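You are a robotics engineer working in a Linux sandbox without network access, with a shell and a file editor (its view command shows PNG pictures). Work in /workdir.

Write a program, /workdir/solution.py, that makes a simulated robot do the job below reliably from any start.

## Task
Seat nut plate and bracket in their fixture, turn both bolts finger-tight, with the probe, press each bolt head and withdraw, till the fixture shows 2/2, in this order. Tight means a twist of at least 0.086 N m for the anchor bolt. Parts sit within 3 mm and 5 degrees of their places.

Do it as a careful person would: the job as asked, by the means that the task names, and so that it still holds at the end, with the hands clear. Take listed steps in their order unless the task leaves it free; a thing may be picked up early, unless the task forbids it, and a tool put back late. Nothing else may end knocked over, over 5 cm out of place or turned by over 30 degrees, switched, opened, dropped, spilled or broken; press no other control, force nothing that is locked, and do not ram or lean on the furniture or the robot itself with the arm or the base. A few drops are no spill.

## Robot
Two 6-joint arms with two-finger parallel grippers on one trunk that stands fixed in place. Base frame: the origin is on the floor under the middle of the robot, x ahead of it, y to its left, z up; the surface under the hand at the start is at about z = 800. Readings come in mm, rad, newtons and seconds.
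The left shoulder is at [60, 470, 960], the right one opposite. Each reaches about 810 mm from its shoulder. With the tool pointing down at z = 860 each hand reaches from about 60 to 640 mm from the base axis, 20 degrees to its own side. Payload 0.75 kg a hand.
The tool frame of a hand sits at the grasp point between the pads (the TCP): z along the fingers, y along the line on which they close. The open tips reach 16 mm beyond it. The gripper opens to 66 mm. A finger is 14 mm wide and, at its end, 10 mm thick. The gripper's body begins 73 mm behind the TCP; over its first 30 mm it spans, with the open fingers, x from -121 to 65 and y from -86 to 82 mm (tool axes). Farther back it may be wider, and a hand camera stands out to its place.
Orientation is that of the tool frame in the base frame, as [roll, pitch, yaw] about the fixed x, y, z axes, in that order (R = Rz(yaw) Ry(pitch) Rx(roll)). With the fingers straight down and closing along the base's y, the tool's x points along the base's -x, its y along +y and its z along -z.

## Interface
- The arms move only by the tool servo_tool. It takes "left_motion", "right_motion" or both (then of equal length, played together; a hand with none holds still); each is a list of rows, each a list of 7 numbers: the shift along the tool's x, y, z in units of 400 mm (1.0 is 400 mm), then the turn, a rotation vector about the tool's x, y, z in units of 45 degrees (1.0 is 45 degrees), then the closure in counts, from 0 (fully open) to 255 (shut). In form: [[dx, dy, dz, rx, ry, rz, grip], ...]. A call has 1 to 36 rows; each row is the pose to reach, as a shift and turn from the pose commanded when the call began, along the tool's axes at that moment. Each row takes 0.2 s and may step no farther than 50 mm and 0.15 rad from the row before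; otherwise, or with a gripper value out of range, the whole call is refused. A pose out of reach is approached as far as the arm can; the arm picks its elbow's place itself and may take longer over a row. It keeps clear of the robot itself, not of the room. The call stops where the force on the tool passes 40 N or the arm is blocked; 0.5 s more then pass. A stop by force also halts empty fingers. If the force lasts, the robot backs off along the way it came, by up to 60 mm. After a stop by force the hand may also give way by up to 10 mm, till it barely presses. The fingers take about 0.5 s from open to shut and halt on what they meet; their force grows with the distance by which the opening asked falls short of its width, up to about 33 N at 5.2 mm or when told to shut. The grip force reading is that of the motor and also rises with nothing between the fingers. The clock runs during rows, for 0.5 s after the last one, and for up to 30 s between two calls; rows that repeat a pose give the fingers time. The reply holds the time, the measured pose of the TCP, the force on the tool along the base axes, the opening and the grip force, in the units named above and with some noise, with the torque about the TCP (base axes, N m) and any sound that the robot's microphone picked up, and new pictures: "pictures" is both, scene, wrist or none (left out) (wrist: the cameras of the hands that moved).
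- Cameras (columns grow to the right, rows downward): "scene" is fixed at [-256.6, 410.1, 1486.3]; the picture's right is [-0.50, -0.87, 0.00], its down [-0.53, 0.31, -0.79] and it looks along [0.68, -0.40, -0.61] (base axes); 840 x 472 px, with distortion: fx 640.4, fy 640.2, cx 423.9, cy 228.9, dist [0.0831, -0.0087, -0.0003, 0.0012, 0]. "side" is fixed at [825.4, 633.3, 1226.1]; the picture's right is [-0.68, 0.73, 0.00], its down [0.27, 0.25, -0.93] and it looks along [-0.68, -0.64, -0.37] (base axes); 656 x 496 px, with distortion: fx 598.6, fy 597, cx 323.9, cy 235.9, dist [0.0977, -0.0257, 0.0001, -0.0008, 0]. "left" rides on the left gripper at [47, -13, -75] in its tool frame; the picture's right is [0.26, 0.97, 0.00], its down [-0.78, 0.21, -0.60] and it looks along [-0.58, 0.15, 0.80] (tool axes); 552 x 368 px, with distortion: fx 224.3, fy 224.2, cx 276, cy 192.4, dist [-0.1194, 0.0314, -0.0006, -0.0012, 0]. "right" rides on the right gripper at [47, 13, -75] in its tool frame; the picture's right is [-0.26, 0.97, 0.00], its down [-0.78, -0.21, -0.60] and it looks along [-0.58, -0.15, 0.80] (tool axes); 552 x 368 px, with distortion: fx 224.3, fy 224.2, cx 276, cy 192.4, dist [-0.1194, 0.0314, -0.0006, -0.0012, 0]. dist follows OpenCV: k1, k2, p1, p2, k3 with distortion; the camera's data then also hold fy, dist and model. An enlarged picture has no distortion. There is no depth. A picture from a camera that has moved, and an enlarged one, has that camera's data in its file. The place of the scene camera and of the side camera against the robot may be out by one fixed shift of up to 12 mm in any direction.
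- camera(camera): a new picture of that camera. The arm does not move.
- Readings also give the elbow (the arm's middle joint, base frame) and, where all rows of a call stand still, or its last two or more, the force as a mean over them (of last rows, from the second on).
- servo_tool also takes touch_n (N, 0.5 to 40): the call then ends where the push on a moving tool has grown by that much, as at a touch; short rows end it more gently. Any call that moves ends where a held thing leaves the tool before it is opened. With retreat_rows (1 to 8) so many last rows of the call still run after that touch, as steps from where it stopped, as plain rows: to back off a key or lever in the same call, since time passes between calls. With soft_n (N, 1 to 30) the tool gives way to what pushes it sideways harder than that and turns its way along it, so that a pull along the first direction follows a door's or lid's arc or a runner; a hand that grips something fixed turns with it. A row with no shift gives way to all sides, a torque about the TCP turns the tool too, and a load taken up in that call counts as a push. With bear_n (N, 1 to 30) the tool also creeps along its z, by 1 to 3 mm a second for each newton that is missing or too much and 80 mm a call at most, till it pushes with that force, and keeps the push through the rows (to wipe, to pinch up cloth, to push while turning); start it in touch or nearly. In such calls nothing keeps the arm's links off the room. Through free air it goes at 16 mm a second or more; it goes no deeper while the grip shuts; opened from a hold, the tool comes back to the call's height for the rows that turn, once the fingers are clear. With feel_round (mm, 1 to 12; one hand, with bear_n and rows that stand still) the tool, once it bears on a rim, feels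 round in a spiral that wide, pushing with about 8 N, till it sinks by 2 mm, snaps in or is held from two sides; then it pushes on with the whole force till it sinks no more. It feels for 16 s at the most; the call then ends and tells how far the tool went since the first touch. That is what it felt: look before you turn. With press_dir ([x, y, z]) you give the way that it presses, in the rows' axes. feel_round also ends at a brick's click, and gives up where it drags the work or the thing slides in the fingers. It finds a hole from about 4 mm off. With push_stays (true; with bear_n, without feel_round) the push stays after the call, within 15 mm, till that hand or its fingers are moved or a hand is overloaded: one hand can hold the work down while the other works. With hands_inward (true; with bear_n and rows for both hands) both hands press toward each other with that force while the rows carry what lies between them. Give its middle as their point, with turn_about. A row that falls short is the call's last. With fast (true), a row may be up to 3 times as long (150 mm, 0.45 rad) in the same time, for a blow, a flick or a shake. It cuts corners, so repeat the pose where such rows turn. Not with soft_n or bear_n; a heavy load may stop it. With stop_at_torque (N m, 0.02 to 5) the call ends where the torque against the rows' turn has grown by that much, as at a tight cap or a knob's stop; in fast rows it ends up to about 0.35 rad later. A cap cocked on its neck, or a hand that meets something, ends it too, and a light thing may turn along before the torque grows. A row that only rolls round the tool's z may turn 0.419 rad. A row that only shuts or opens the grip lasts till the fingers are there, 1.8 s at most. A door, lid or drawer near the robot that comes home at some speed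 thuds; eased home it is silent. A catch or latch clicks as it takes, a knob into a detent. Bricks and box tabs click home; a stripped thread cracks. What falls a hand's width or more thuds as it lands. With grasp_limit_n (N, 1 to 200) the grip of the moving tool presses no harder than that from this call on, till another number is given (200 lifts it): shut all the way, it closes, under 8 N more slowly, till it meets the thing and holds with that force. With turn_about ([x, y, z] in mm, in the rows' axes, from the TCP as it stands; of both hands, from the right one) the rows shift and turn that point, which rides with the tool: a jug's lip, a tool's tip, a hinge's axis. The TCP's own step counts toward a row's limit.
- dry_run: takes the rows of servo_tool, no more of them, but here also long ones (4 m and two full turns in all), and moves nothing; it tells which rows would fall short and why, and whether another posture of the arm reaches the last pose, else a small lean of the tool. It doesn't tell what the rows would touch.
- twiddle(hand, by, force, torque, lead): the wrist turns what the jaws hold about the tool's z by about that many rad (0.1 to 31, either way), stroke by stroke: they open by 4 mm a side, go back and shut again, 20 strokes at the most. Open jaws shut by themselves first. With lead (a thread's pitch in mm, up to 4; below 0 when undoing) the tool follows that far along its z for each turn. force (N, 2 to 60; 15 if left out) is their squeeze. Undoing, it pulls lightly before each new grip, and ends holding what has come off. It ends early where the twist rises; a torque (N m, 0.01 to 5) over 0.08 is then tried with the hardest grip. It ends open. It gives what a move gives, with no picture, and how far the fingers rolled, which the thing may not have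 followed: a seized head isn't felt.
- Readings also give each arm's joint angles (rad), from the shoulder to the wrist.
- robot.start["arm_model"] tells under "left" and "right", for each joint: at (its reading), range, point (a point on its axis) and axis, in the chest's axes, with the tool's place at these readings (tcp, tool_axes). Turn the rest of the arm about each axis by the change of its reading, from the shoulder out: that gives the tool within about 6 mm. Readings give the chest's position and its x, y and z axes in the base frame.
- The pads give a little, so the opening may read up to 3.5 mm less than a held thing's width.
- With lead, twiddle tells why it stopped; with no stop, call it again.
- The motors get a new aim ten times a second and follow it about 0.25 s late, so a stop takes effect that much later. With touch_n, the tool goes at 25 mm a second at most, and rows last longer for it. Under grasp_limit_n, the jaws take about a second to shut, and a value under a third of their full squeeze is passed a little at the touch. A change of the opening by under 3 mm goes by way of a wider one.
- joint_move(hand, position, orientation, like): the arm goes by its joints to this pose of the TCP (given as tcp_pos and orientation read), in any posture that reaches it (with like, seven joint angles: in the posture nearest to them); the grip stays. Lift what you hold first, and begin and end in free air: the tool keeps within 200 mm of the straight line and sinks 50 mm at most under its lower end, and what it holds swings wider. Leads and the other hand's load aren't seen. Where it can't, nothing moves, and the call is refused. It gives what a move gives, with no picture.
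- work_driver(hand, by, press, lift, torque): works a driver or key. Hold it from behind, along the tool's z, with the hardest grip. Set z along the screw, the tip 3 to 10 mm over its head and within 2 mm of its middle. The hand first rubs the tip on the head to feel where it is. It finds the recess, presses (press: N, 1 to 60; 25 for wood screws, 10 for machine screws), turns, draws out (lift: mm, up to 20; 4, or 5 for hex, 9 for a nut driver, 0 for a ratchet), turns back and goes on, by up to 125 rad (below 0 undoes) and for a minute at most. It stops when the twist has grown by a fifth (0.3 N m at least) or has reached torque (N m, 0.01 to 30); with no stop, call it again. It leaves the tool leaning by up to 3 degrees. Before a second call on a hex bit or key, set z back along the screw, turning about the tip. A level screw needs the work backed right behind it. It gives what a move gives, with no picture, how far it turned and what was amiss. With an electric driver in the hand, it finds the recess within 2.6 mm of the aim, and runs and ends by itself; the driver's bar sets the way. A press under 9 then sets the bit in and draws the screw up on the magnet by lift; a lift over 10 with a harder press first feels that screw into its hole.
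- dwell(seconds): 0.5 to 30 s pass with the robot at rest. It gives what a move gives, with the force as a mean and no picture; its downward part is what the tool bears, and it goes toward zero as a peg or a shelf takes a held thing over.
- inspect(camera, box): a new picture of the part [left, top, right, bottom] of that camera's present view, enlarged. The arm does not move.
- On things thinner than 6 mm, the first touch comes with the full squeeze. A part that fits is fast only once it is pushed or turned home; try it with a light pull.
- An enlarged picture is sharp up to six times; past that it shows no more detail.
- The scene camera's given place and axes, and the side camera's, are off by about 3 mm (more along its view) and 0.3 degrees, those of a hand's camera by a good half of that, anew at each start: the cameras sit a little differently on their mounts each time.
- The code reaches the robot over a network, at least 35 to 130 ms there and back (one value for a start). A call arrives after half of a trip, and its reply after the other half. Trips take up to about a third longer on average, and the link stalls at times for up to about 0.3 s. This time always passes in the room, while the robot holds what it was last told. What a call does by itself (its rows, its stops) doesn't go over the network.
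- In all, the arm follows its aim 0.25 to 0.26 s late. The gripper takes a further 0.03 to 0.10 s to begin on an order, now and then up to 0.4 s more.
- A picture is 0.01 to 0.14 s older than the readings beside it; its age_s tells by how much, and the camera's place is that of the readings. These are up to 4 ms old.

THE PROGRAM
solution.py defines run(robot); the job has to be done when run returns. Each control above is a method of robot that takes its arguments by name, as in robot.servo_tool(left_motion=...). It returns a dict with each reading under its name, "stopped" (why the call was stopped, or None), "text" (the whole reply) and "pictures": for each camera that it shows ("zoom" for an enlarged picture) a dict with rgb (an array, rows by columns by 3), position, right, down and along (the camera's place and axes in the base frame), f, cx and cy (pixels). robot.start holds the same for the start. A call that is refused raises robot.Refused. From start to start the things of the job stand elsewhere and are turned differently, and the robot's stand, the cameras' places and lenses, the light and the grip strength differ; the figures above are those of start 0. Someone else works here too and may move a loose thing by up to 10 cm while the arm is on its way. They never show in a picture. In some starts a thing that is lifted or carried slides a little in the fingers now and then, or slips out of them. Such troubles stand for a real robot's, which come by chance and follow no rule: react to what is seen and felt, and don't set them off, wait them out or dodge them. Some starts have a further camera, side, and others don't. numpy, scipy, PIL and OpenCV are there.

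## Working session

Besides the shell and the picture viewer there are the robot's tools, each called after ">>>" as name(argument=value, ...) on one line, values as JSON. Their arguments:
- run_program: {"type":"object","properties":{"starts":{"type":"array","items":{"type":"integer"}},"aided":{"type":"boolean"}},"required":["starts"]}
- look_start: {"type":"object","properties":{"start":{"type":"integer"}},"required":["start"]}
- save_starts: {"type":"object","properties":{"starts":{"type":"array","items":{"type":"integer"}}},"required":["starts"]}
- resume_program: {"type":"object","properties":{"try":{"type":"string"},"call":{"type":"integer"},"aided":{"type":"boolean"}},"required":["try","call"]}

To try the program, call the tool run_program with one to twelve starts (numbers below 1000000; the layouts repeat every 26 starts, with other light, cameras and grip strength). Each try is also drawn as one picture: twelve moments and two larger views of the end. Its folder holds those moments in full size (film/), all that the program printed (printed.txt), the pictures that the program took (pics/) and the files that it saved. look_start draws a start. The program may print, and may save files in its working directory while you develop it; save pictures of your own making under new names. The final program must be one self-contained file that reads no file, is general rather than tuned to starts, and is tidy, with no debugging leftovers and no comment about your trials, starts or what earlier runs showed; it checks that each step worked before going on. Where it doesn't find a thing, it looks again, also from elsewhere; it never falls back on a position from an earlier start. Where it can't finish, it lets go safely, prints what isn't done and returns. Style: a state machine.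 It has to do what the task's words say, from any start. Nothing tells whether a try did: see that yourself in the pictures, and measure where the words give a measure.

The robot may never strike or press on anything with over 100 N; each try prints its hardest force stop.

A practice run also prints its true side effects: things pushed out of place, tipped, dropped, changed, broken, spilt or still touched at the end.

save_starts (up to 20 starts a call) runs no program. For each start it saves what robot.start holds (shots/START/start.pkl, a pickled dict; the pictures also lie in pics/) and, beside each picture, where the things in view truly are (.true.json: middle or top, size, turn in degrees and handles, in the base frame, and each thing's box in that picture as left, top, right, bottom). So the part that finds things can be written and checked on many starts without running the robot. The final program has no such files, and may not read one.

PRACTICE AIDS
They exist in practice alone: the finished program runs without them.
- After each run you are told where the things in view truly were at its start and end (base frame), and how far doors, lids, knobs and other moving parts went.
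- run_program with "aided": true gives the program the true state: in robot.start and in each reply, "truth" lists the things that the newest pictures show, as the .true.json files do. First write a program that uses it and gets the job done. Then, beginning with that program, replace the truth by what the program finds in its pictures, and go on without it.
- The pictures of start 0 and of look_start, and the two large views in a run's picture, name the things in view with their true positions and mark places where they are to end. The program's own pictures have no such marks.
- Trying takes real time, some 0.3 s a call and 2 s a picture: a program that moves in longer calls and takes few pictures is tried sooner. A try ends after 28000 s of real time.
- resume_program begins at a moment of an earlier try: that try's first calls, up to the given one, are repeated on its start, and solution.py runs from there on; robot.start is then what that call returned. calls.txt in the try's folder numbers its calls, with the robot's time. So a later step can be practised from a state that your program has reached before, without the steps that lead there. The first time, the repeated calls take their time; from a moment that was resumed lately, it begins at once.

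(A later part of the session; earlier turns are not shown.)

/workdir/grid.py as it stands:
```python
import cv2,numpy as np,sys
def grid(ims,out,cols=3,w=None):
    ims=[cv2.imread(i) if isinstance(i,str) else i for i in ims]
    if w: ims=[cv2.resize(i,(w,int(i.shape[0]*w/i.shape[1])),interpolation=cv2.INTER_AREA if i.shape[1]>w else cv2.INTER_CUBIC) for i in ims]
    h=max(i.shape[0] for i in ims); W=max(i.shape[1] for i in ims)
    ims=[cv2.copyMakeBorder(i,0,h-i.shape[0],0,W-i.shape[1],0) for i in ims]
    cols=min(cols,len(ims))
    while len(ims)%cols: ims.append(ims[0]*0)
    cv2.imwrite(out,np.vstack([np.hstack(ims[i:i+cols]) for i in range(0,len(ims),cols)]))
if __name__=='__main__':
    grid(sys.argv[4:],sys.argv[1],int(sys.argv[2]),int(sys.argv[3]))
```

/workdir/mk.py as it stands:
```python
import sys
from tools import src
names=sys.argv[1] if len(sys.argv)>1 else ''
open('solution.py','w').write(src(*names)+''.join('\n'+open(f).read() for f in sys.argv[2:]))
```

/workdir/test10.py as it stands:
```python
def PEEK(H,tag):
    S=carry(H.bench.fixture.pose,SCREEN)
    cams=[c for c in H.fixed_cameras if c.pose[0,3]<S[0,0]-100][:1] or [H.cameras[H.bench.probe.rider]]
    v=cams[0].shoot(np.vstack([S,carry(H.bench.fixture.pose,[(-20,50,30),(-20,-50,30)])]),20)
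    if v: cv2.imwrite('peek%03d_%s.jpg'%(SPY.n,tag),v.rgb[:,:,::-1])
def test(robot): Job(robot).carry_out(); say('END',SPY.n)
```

```bash
cd /workdir; for s in 10 2 6 16 17; do echo == $s; grep "PRESS" runs/035_start$s/log.txt | cut -c1-150; done; ls runs/035_start10/peek* | wc -l; python grid.py v/a.png 5 330 runs/035_start10/peek*.jpg runs/035_start2/peek*.jpg;  python grid.py v/b.png 2 400 runs/035_start*/scr*.png
```

```text
== 10
PRESS over [ 0.14  0.16  9.86 -0.16 -0.2   0.62] ([340.0, 271.0, 933.0], -72.0, 0) ([340.0, 270.0, 827.0], 83.0, 0)
PRESS -3 [ 0.2  -0.16  3.55 -0.15 -0.2   0.6 ] [0.3 0.1 2.4]
PRESS 0 [ 0.3  -0.08 -0.13 -0.1  -0.15  0.56] [ 0.5 -0.1  6.7]
PRESS 2 [ 0.43 -0.22 -0.22 -0.11 -0.16  0.6 ] [-2.4  1.9  5.6]
PRESS 4 [ 2.77 -1.37 -0.17 -0.3  -0.57  0.54] [ 1.6 -2.  12.9]
PRESS 7 [ 5.07 -2.96 -0.41 -0.62 -1.    0.56] [ 2.6 -0.9 17.5]
PRESS end [ 2.1  -1.38 -1.05  0.08  0.2   0.98] ([341.0, 269.0, 923.0], -72.0, 0)
PRESS over [ 0.63 -0.38  9.48  0.   -0.18  0.35] ([340.0, 210.0, 932.0], -70.0, 0) ([340.0, 210.0, 827.0], -38.0, 0)
PRESS -3 [ 0.75 -0.5   3.13 -0.02 -0.2   0.34] [0.2 0.2 4.5]
PRESS 0 [ 0.76 -0.47  0.37  0.03 -0.17  0.32] [-0.2 -0.1  4. ]
PRESS 2 [ 0.98 -0.7  -0.15 -0.09 -0.13  0.25] [ 1.5 -1.   8.8]
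PRESS 4 [ 1.36 -1.22 -0.17 -0.32 -0.13  0.28] [ 2.1 -2.6 13.3]
PRESS 7 [ 5.07 -3.57 -0.3  -0.73 -0.83  0.11] [ 5.4 -3.1 17.8]
PRESS end [ 2.08 -1.86 -0.74  0.1   0.43  0.14] ([341.0, 209.0, 923.0], -70.0, 0)
== 2
PRESS over [-0.01  0.06  9.45  0.13  0.07  0.79] ([389.0, 20.0, 933.0], -142.0, 0) ([390.0, 20.0, 827.0], 54.0, 0)
PRESS -3 [-0.29 -0.14  2.23  0.01 -0.11  0.88] [3.4 4.3 3.7]
PRESS 0 [ 0.4   0.37  0.01  0.1  -0.23  0.89] [2.5 3.5 3.9]
PRESS 2 [ 0.26  0.4  -0.7   0.07 -0.2   0.9 ] [-2.4 -2.5  0.4]
PRESS 4 [ 1.09  2.05 -0.9   0.4  -0.3   0.86] [4.9 7.6 8.4]
PRESS 7 [ 2.47  4.37 -0.97  0.93 -0.57  0.94] [ 9.  14.5 12.6]
PRESS end [-0.13  1.36 -0.45 -0.34 -0.01  1.37] ([389.0, 21.0, 923.0], -142.0, 0)
PRESS over [ 0.37 -0.53  7.53 -0.04  0.06 -0.96] ([390.0, -41.0, 932.0], -145.0, 0) ([390.0, -40.0, 827.0], -52.0, 0)
PRESS -3 [ 1.15  0.09  2.14 -0.01 -0.25 -0.18] [2.9 3.3 4. ]
PRESS 0 [ 1.03  0.37  0.05  0.01 -0.26 -0.16] [-1.4 -3.1  0. ]
PRESS 2 [ 0.52  0.04 -1.07 -0.12 -0.18 -0.1 ] [-1.6 -3.   4.1]
PRESS 4 [ 1.27  1.14 -1.25  0.06 -0.33 -0.03] [3.5 3.2 8.1]
PRESS 7 [ 2.46  2.85 -1.28  0.45 -0.44 -0.08] [ 3.   4.9 10.9]
PRESS end [ 0.29  1.52 -0.84 -0.2   0.06  0.72] ([390.0, -39.0, 923.0], -144.0, 0)
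== 6
PRESS over [ 0.06  0.39  7.93  0.29  0.13 -1.01] ([439.0, 69.0, 930.0], 133.0, 1) ([440.0, 70.0, 827.0], -33.0, 0)
PRESS -3 [-0.39 -0.48  3.88 -0.09 -0.04 -0.07] [-1.5 -1.2  0.8]
PRESS 0 [-0.92 -1.22  0.37 -0.3   0.2  -0.05] [-1.4 -0.7  1.2]
PRESS 2 [-0.33 -1.04  0.61 -0.2  -0.14 -0.13] [16.4 22.4  4.7]
PRESS 4 [ 0.46  1.74 -0.01  0.45 -0.25 -0.06] [ 9.4 13.7 10.8]
PRESS 7 [ 0.71  2.55  0.    0.61 -0.28 -0.11] [-5.  -8.8  0.8]
PRESS end [-0.11 -0.69 -0.86 -0.49  0.17  0.04] ([439.0, 70.0, 923.0], 134.0, 0)
PRESS over [ 0.29 -0.06  8.43  0.06 -0.22 -0.18] ([438.0, 9.0, 931.0], 129.0, 1) ([440.0, 9.0, 827.0], 140.0, 0)
PRESS -3 [ 0.16 -0.58  2.17  0.03  0.01 -0.73] [ -7.8 -10.7  -4.6]
PRESS 0 [ 0.22 -0.52  1.67  0.01  0.03 -0.73] [1.7 1.  2.1]
PRESS 2 [ 0.09 -0.54  0.07  0.03 -0.01 -0.8 ] [3.9 3.5 5.3]
PRESS 4 [ 1.46  1.45  0.1   0.29 -0.39 -0.29] [10.2 12.6 11.7]
PRESS 7 [ 2.25  3.06  0.19  0.68 -0.48 -0.58] [ 8.5  9.3 10.4]
PRESS end [ 0.98  0.61 -0.85  0.03 -0.03 -0.78] ([439.0, 10.0, 923.0], 129.0, 0)
== 16
PRESS over [ 1.01  1.2   7.34  0.27 -0.11 -1.37] ([391.0, -180.0, 930.0], 2.0, 0) ([390.0, -180.0, 827.0], -140.0, 0)
PRESS -3 [-1.01  0.    2.54 -0.09  0.03 -0.89] [0.9 2.4 3.3]
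PRESS 0 [-0.64 -0.36  0.63  0.08  0.13 -1.44] [-2.7 -3.1  1.9]
PRESS 2 [ 0.96  0.74  0.17  0.2  -0.2  -1.23] [ 5.   3.2 11. ]
PRESS 4 [ 2.49  1.68  0.2   0.29 -0.67 -0.99] [ 6.6  5.3 13.3]
PRESS 7 [ 4.37  3.01  0.14  0.71 -0.95 -0.82] [ 5.   6.2 15.5]
PRESS end [ 1.43  0.58 -0.5  -0.13  0.42 -0.64] ([392.0, -180.0, 923.0], 2.0, 0)
PRESS over [-1.39 -1.03  6.79 -0.16  0.28 -0.34] ([388.0, -242.0, 930.0], 5.0, 0) ([390.0, -240.0, 827.0], -126.0, 0)
PRESS -3 [ 0.53  0.08  4.7   0.1  -0.12 -0.37] [ 0.4 -1.4  3.3]
PRESS 0 [ 1.05  0.26  1.21  0.11 -0.16 -0.39] [ 0.7 -0.5  3.6]
PRESS 2 [ 1.1   1.01 -0.17  0.15 -0.18 -0.22] [2.5 1.7 8.5]
PRESS 4 [ 1.59  1.41 -0.19  0.25 -0.27 -0.22] [0.1 1.6 7.9]
PRESS 7 [ 5.38  3.54 -0.29  0.76 -0.98 -0.3 ] [ 3.7  2.8 12.6]
PRESS end [ 3.18  1.34 -1.08  0.02  0.14 -0.29] ([391.0, -240.0, 923.0], 5.0, 0)
== 17
PRESS over [ 0.54  0.11  7.23 -0.04 -0.   -1.07] ([441.0, -29.0, 930.0], 12.0, 0) ([440.0, -29.0, 827.0], 55.0, 0)
PRESS -3 [-1.18 -0.76  1.81 -0.22  0.26 -0.58] [18.8 22.6  1.7]
PRESS 0 [-0.67 -0.19 -0.11  0.21 -0.1  -0.5 ] [19.4 21.6  1.4]
PRESS 2 [ 0.58 -0.05 -0.32  0.17 -0.22 -0.44] [-15.9 -17.5  -8.1]
PRESS 4 [ 3.08  3.21 -0.63  0.68 -0.57 -0.45] [12.1 12.2 14.3]
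PRESS 7 [ 2.8   3.13 -0.7   0.76 -0.76 -0.47] [-0.5 -0.5  4.8]
PRESS end [ 2.39  1.4  -0.88 -0.07 -0.08 -0.61] ([441.0, -29.0, 923.0], 13.0, 0)
PRESS over [ 0.41 -0.57  8.14  0.15 -0.06 -0.69] ([439.0, -91.0, 932.0], 3.0, 1) ([440.0, -89.0, 827.0], 30.0, 0)
PRESS -3 [ 0.14 -1.    4.77  0.04 -0.12 -0.22] [2.6 0.8 3.5]
PRESS 0 [-0.02 -0.08  2.16  0.07 -0.14 -0.16] [0.3 0.6 3.7]
PRESS 2 [ 0.1   0.09 -0.45  0.09 -0.17 -0.15] [1.  0.5 2.8]
PRESS 4 [ 0.26  0.27 -0.64  0.11 -0.19 -0.15] [1.3 0.5 7.4]
PRESS 7 [ 2.    1.88 -0.65  0.41 -0.48 -0.14] [ 5.4  5.1 13.1]
PRESS end [ 2.01  1.2  -0.82 -0.03 -0.08 -0.29] ([440.0, -89.0, 923.0], 4.0, 0)
10
```

View /workdir/v/a.png

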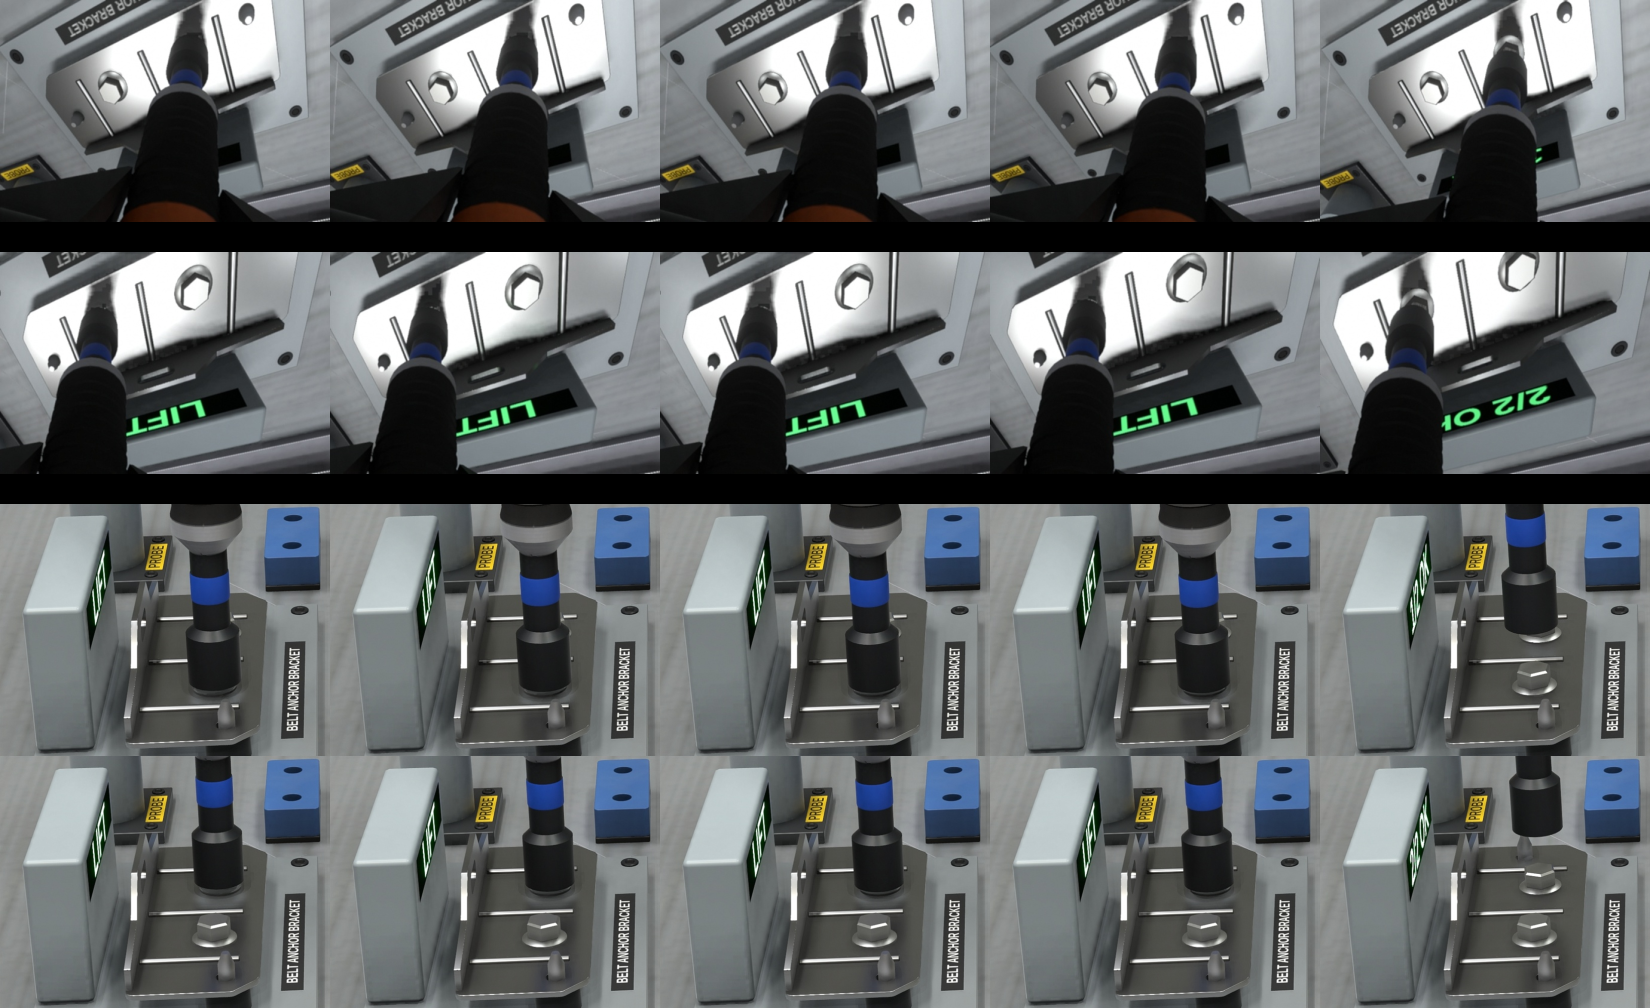

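View /workdir/v/b.png

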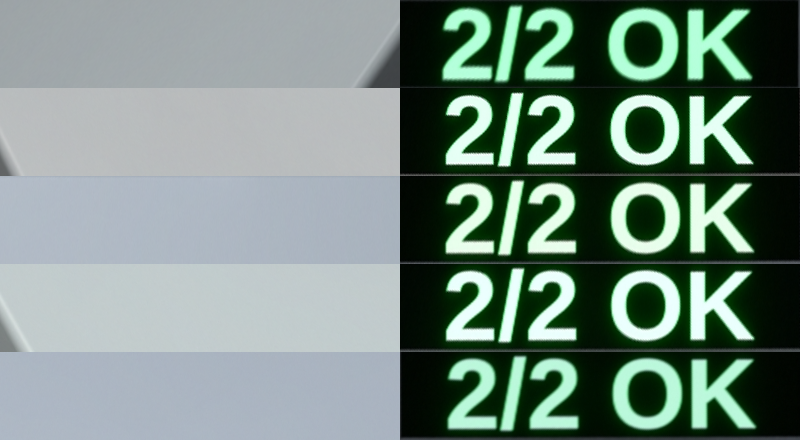

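```bash
cd /workdir && cat > sm.py <<'E'
import sys,re,glob
run=sys.argv[1]
for d in sorted(glob.glob(f'runs/{run}_start*'),key=lambda d:int(d.split('start')[1])):
    L=open(d+'/log.txt').read().split('\n'); out=[]
    for l in L:
        w=l.split()
        if l.startswith('STATE'): out.append({'survey':'V','seat_plate':'N','seat_bracket':'B','start_bolt':'b','tighten_bolt':'T','press_heads':'P','stow_probe':'S','read_display':'R','withdraw':'W'}.get(w[1],w[1])); last=w[2:4]
        elif l.startswith('SETBACK'): out.append('['+l[8:70].replace('the ','')+']')
        elif l.startswith('LEG') and 'interim' in l: out.append('~'+w[1][0])
        elif 'OVER' in w: out.append('o')
        elif 'NONE' in w: out.append('!')
        elif l.startswith('Traceback'): out.append('EXC')
    print(d.split('start')[1],''.join(out),last)
E
python sm.py 035; grep -v "fit \|gap asked\|settle" runs/035_start18/log.txt | sed -n '/STATE start_bolt/,$p' | tail -32 | cut -c1-200
```

```text
1 VNNBBbobTbo[right arm stopped in row 2 (right hand): held thing le]b[second bolt is nowhere to be seen]booo[right arm stopped in row 2 (right hand): held thing le]b ['630', '54']
2 VNNBBbobTbobTPS[probe does not go down]SSRW ['560', '38']
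6 VNNBBBbobTbobT[fingers missed head of first bolt]T[fingers missed head of first bolt]TPSSRW ['576', '38']
10 VNNB[left arm stopped in row 11 (left hand): held thing lef]B[bracket is not where it was]B!BbobTbobTPSSRW ['552', '40']
13 VNNBBb~f~f[left hand rests on something]b[first bolt is not where it was]b[first bolt is not where it was]b[first bolt is not where it was]b[first bolt is not where it was]b[first bolt is not where it was] ['293', '27']
16 VNNB~bBbobTTbo[second bolt is not where it was]bobobTPSSRW ['635', '46']
17 VNNB[left arm stopped in row 4 (left hand): force on to]B[left arm stopped in row 5 (left hand): force on to]B![left arm stopped in row 3 (left hand): force on to]B!BbooobTT[fingers missed head of first bolt]TbobTPS[probe does not go down]SSRW ['685', '44']
18 VNNBBbobT[second bolt is not home]Tb~p[there is no way to grip second bolt]b[there is no way to grip second bolt]b[there is no way to grip second bolt]b[there is no way to grip second bolt]b[there is no way to grip second bolt] ['296', '57']
    250 EXAM second bolt 2 here [np.float64(0.84), np.float64(0.08), np.float64(0.08), np.float64(0.06)] both 0.84 [346.8  68.8 819.8] tilt 1.1
LOCATED second bolt [347.6  68.8 820. ] tilt 2.4 TRUE ([340.0, 71.0, 827.0], -112.0, 0) 6 calls 40s
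HOLE second bolt [ 3.79  0.01 -7.54] 2.3739174739245064
SETBACK the second bolt is not home
STATE tighten_bolt 250 24 min
HOLE second bolt [ 3.79  0.01 -7.54] 2.3739174739245064
STATE start_bolt 254 24 min
HOLE second bolt [ 3.79  0.01 -7.54] 2.3739174739245064
LEG probe left cost 4.3 interim w 34 at [ -3.   5. 149.] lean 32/32 495.0s
    267 TRUTHNEW probe [447.0, -55.0, 901.0] 138.0 1
   ENDFOR probe [-34. 420.   0.] hold [ -3.3   5.1 148.7] tilt 1.1
    269 TRUTHNEW probe [399.0, 149.0, 982.0] 160.0 0
    270 TRUTHNEW probe [332.0, 424.0, 916.0] -172.0 1
    271 TRUTHNEW probe [322.0, 460.0, 912.0] -169.0 1
    273 TRUTHNEW probe [323.0, 461.0, 901.0] -168.0 1
    275 TRUTHNEW probe [323.0, 459.0, 893.0] -169.0 0
    288 EXAM probe 1 here [0.83, 0.83, 0.77, 0.68] both -0.21 
    290 EXAM probe 2 here [0.76, 0.76, 0.76, 0.76] both 0.79 [332.  456.9 890.6] tilt 0.0
LOCATED probe [331.9 456.9 890. ] tilt 0.0 TRUE ([326.0, 458.0, 890.0], -168.0, 0) 4 calls 18s
SETBACK there is no way to grip the second bolt
STATE start_bolt 290 41 min
HOLE second bolt [ 3.8   0.   -7.56] 2.3775780527249633
SETBACK there is no way to grip the second bolt
STATE start_bolt 292 49 min
HOLE second bolt [ 3.8   0.   -7.56] 2.3775780527249633
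SETBACK there is no way to grip the second bolt
STATE start_bolt 294 53 min
HOLE second bolt [ 3.8   0.   -7.56] 2.3775780527249633
SETBACK there is no way to grip the second bolt
STATE start_bolt 296 57 min
HOLE second bolt [ 3.8   0.   -7.56] 2.3775780527249633
SETBACK there is no way to grip the second bolt
```

```bash
cd /workdir && sed -n '/^stroke 8/,/STATE start_bolt 254/p' runs/035_start18/log.txt | cut -c1-200 | head -24; grep "LOCATED" runs/035_start18/log.txt | cut -c1-140; ls runs/035_start18/f24[0-9]* runs/035_start18/f25[0-4]* | tr '\n' ' '; python grid.py v/a.png 3 552 $(ls runs/035_start18/f24[3-9]* runs/035_start18/f25[0-4]* | head -9)
```

```text
stroke 8 0.52 [344.08  68.9  814.45] ([340.0, 71.0, 827.0], -112.0, 0)
    246 fit fixL sup 0.79 seen 0.47 [-1.05  1.18 -1.52  0.21  0.47  0.33] sd [1.1  1.07 0.99 0.29 0.29 0.32]
    247 EXAM second bolt 1 here [np.float64(0.87), np.float64(0.83), 0.8, 0.72] both -0.21 
    249 fit fixL sup 0.78 seen 0.41 [ 0.19  0.13 -0.26  0.15  0.2   0.29] sd [1.   0.88 0.86 0.26 0.26 0.28]
    250 EXAM second bolt 2 here [np.float64(0.84), np.float64(0.08), np.float64(0.08), np.float64(0.06)] both 0.84 [346.8  68.8 819.8] tilt 1.1
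    250 fit bolt sup 0.94 seen 0.35 [ 1.56  0.14  0.01  0.14 -0.53 -0.04] sd [2.61 2.5  1.2  5.83 5.83 2.99]
LOCATED second bolt [347.6  68.8 820. ] tilt 2.4 TRUE ([340.0, 71.0, 827.0], -112.0, 0) 6 calls 40s
HOLE second bolt [ 3.79  0.01 -7.54] 2.3739174739245064
SETBACK the second bolt is not home
STATE tighten_bolt 250 24 min
    251 gap asked 26.9 got 27.2
    254 gap asked 70.0 got 66.0
HOLE second bolt [ 3.79  0.01 -7.54] 2.3739174739245064
STATE start_bolt 254 24 min
LOCATED probe [448.1 -57.9 890.1] tilt 0.1 TRUE ([448.0, -56.0, 890.0], 138.0, 0) 10 calls 117s
LOCATED holder [ 416.6 -153.5  829.2] tilt 0.1 TRUE None 4 calls 59s
LOCATED block [ 306.8 -152.2  810.9] tilt 0.1 TRUE ([305.0, -150.0, 811.0], -90.0, 0) 4 calls 49s
LOCATED bracket [402.5 333.4 818.9] tilt 0.1 TRUE ([397.0, 335.0, 819.0], 59.0, 0) 5 calls 197s
LOCATED nut plate [289.7 225.7 807. ] tilt 0.1 TRUE ([285.0, 228.0, 807.0], 83.0, 0) 4 calls 78s
LOCATED first bolt [ 455.4 -231.   812.9] tilt 0.0 TRUE ([455.0, -228.0, 813.0], 171.0, 0) 5 calls 176s
LOCATED second bolt [440.3 138.1 812.8] tilt 0.0 TRUE ([436.0, 141.0, 813.0], -126.0, 0) 5 calls 146s
LOCATED nut plate [344.8  38.2 816.7] tilt 3.6 TRUE ([340.0, 40.0, 819.0], 90.0, 0) 6 calls 44s
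LOCATED bracket [352.3  38.9 845.7] tilt 1.1 TRUE ([347.0, 40.0, 845.0], -90.0, 1) 6 calls 40s
LOCATED second bolt [343.9  69.1 836. ] tilt 3.7 TRUE ([339.0, 71.0, 836.0], -90.0, 0) 6 calls 36s
LOCATED second bolt [347.6  68.8 820. ] tilt 2.4 TRUE ([340.0, 71.0, 827.0], -112.0, 0) 6 calls 40s
LOCATED probe [331.9 456.9 890. ] tilt 0.0 TRUE ([326.0, 458.0, 890.0], -168.0, 0) 4 calls 18s
runs/035_start18/f246_fixL.jpg runs/035_start18/f247_exam.jpg runs/035_start18/f249_fixL.jpg runs/035_start18/f250_bolt.jpg runs/035_start18/f250_exam.jpg 
```

View /workdir/v/a.png

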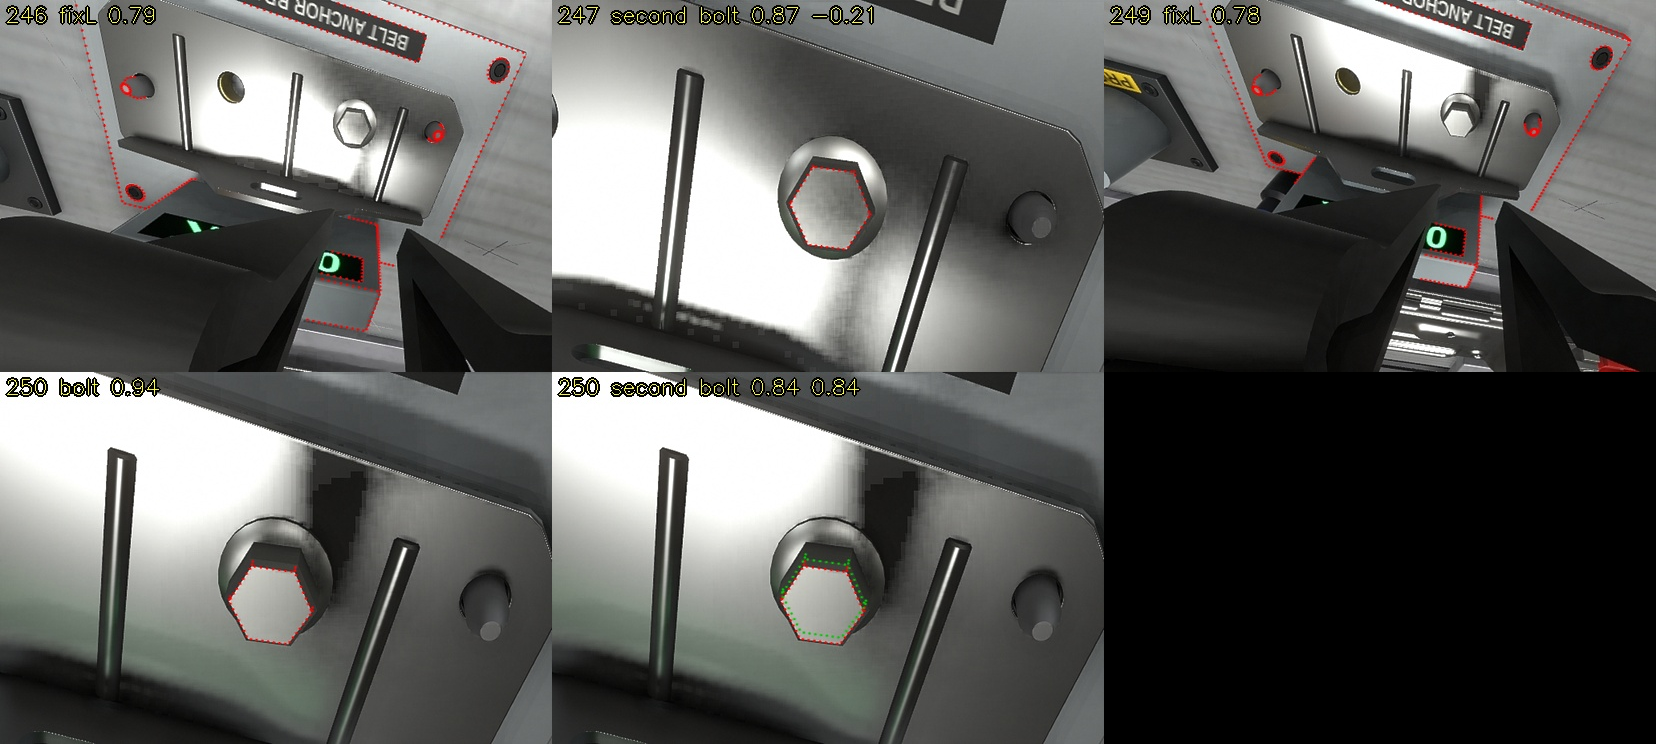

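```bash
cd /workdir && wc -l src/*.py prog.py test10.py mk.py
```

```text
    87 src/a_geometry.py
   113 src/b_shapes.py
    97 src/c_models.py
   222 src/d_view.py
    49 src/e_linkage.py
    75 src/f_belief.py
   210 src/g_arm.py
    59 src/h_eyes.py
   161 src/i_bench.py
   323 src/j_planner.py
   262 src/k_scout.py
   206 src/l_hands.py
   266 src/m_job.py
   106 prog.py
     6 test10.py
     4 mk.py
  2246 total
```

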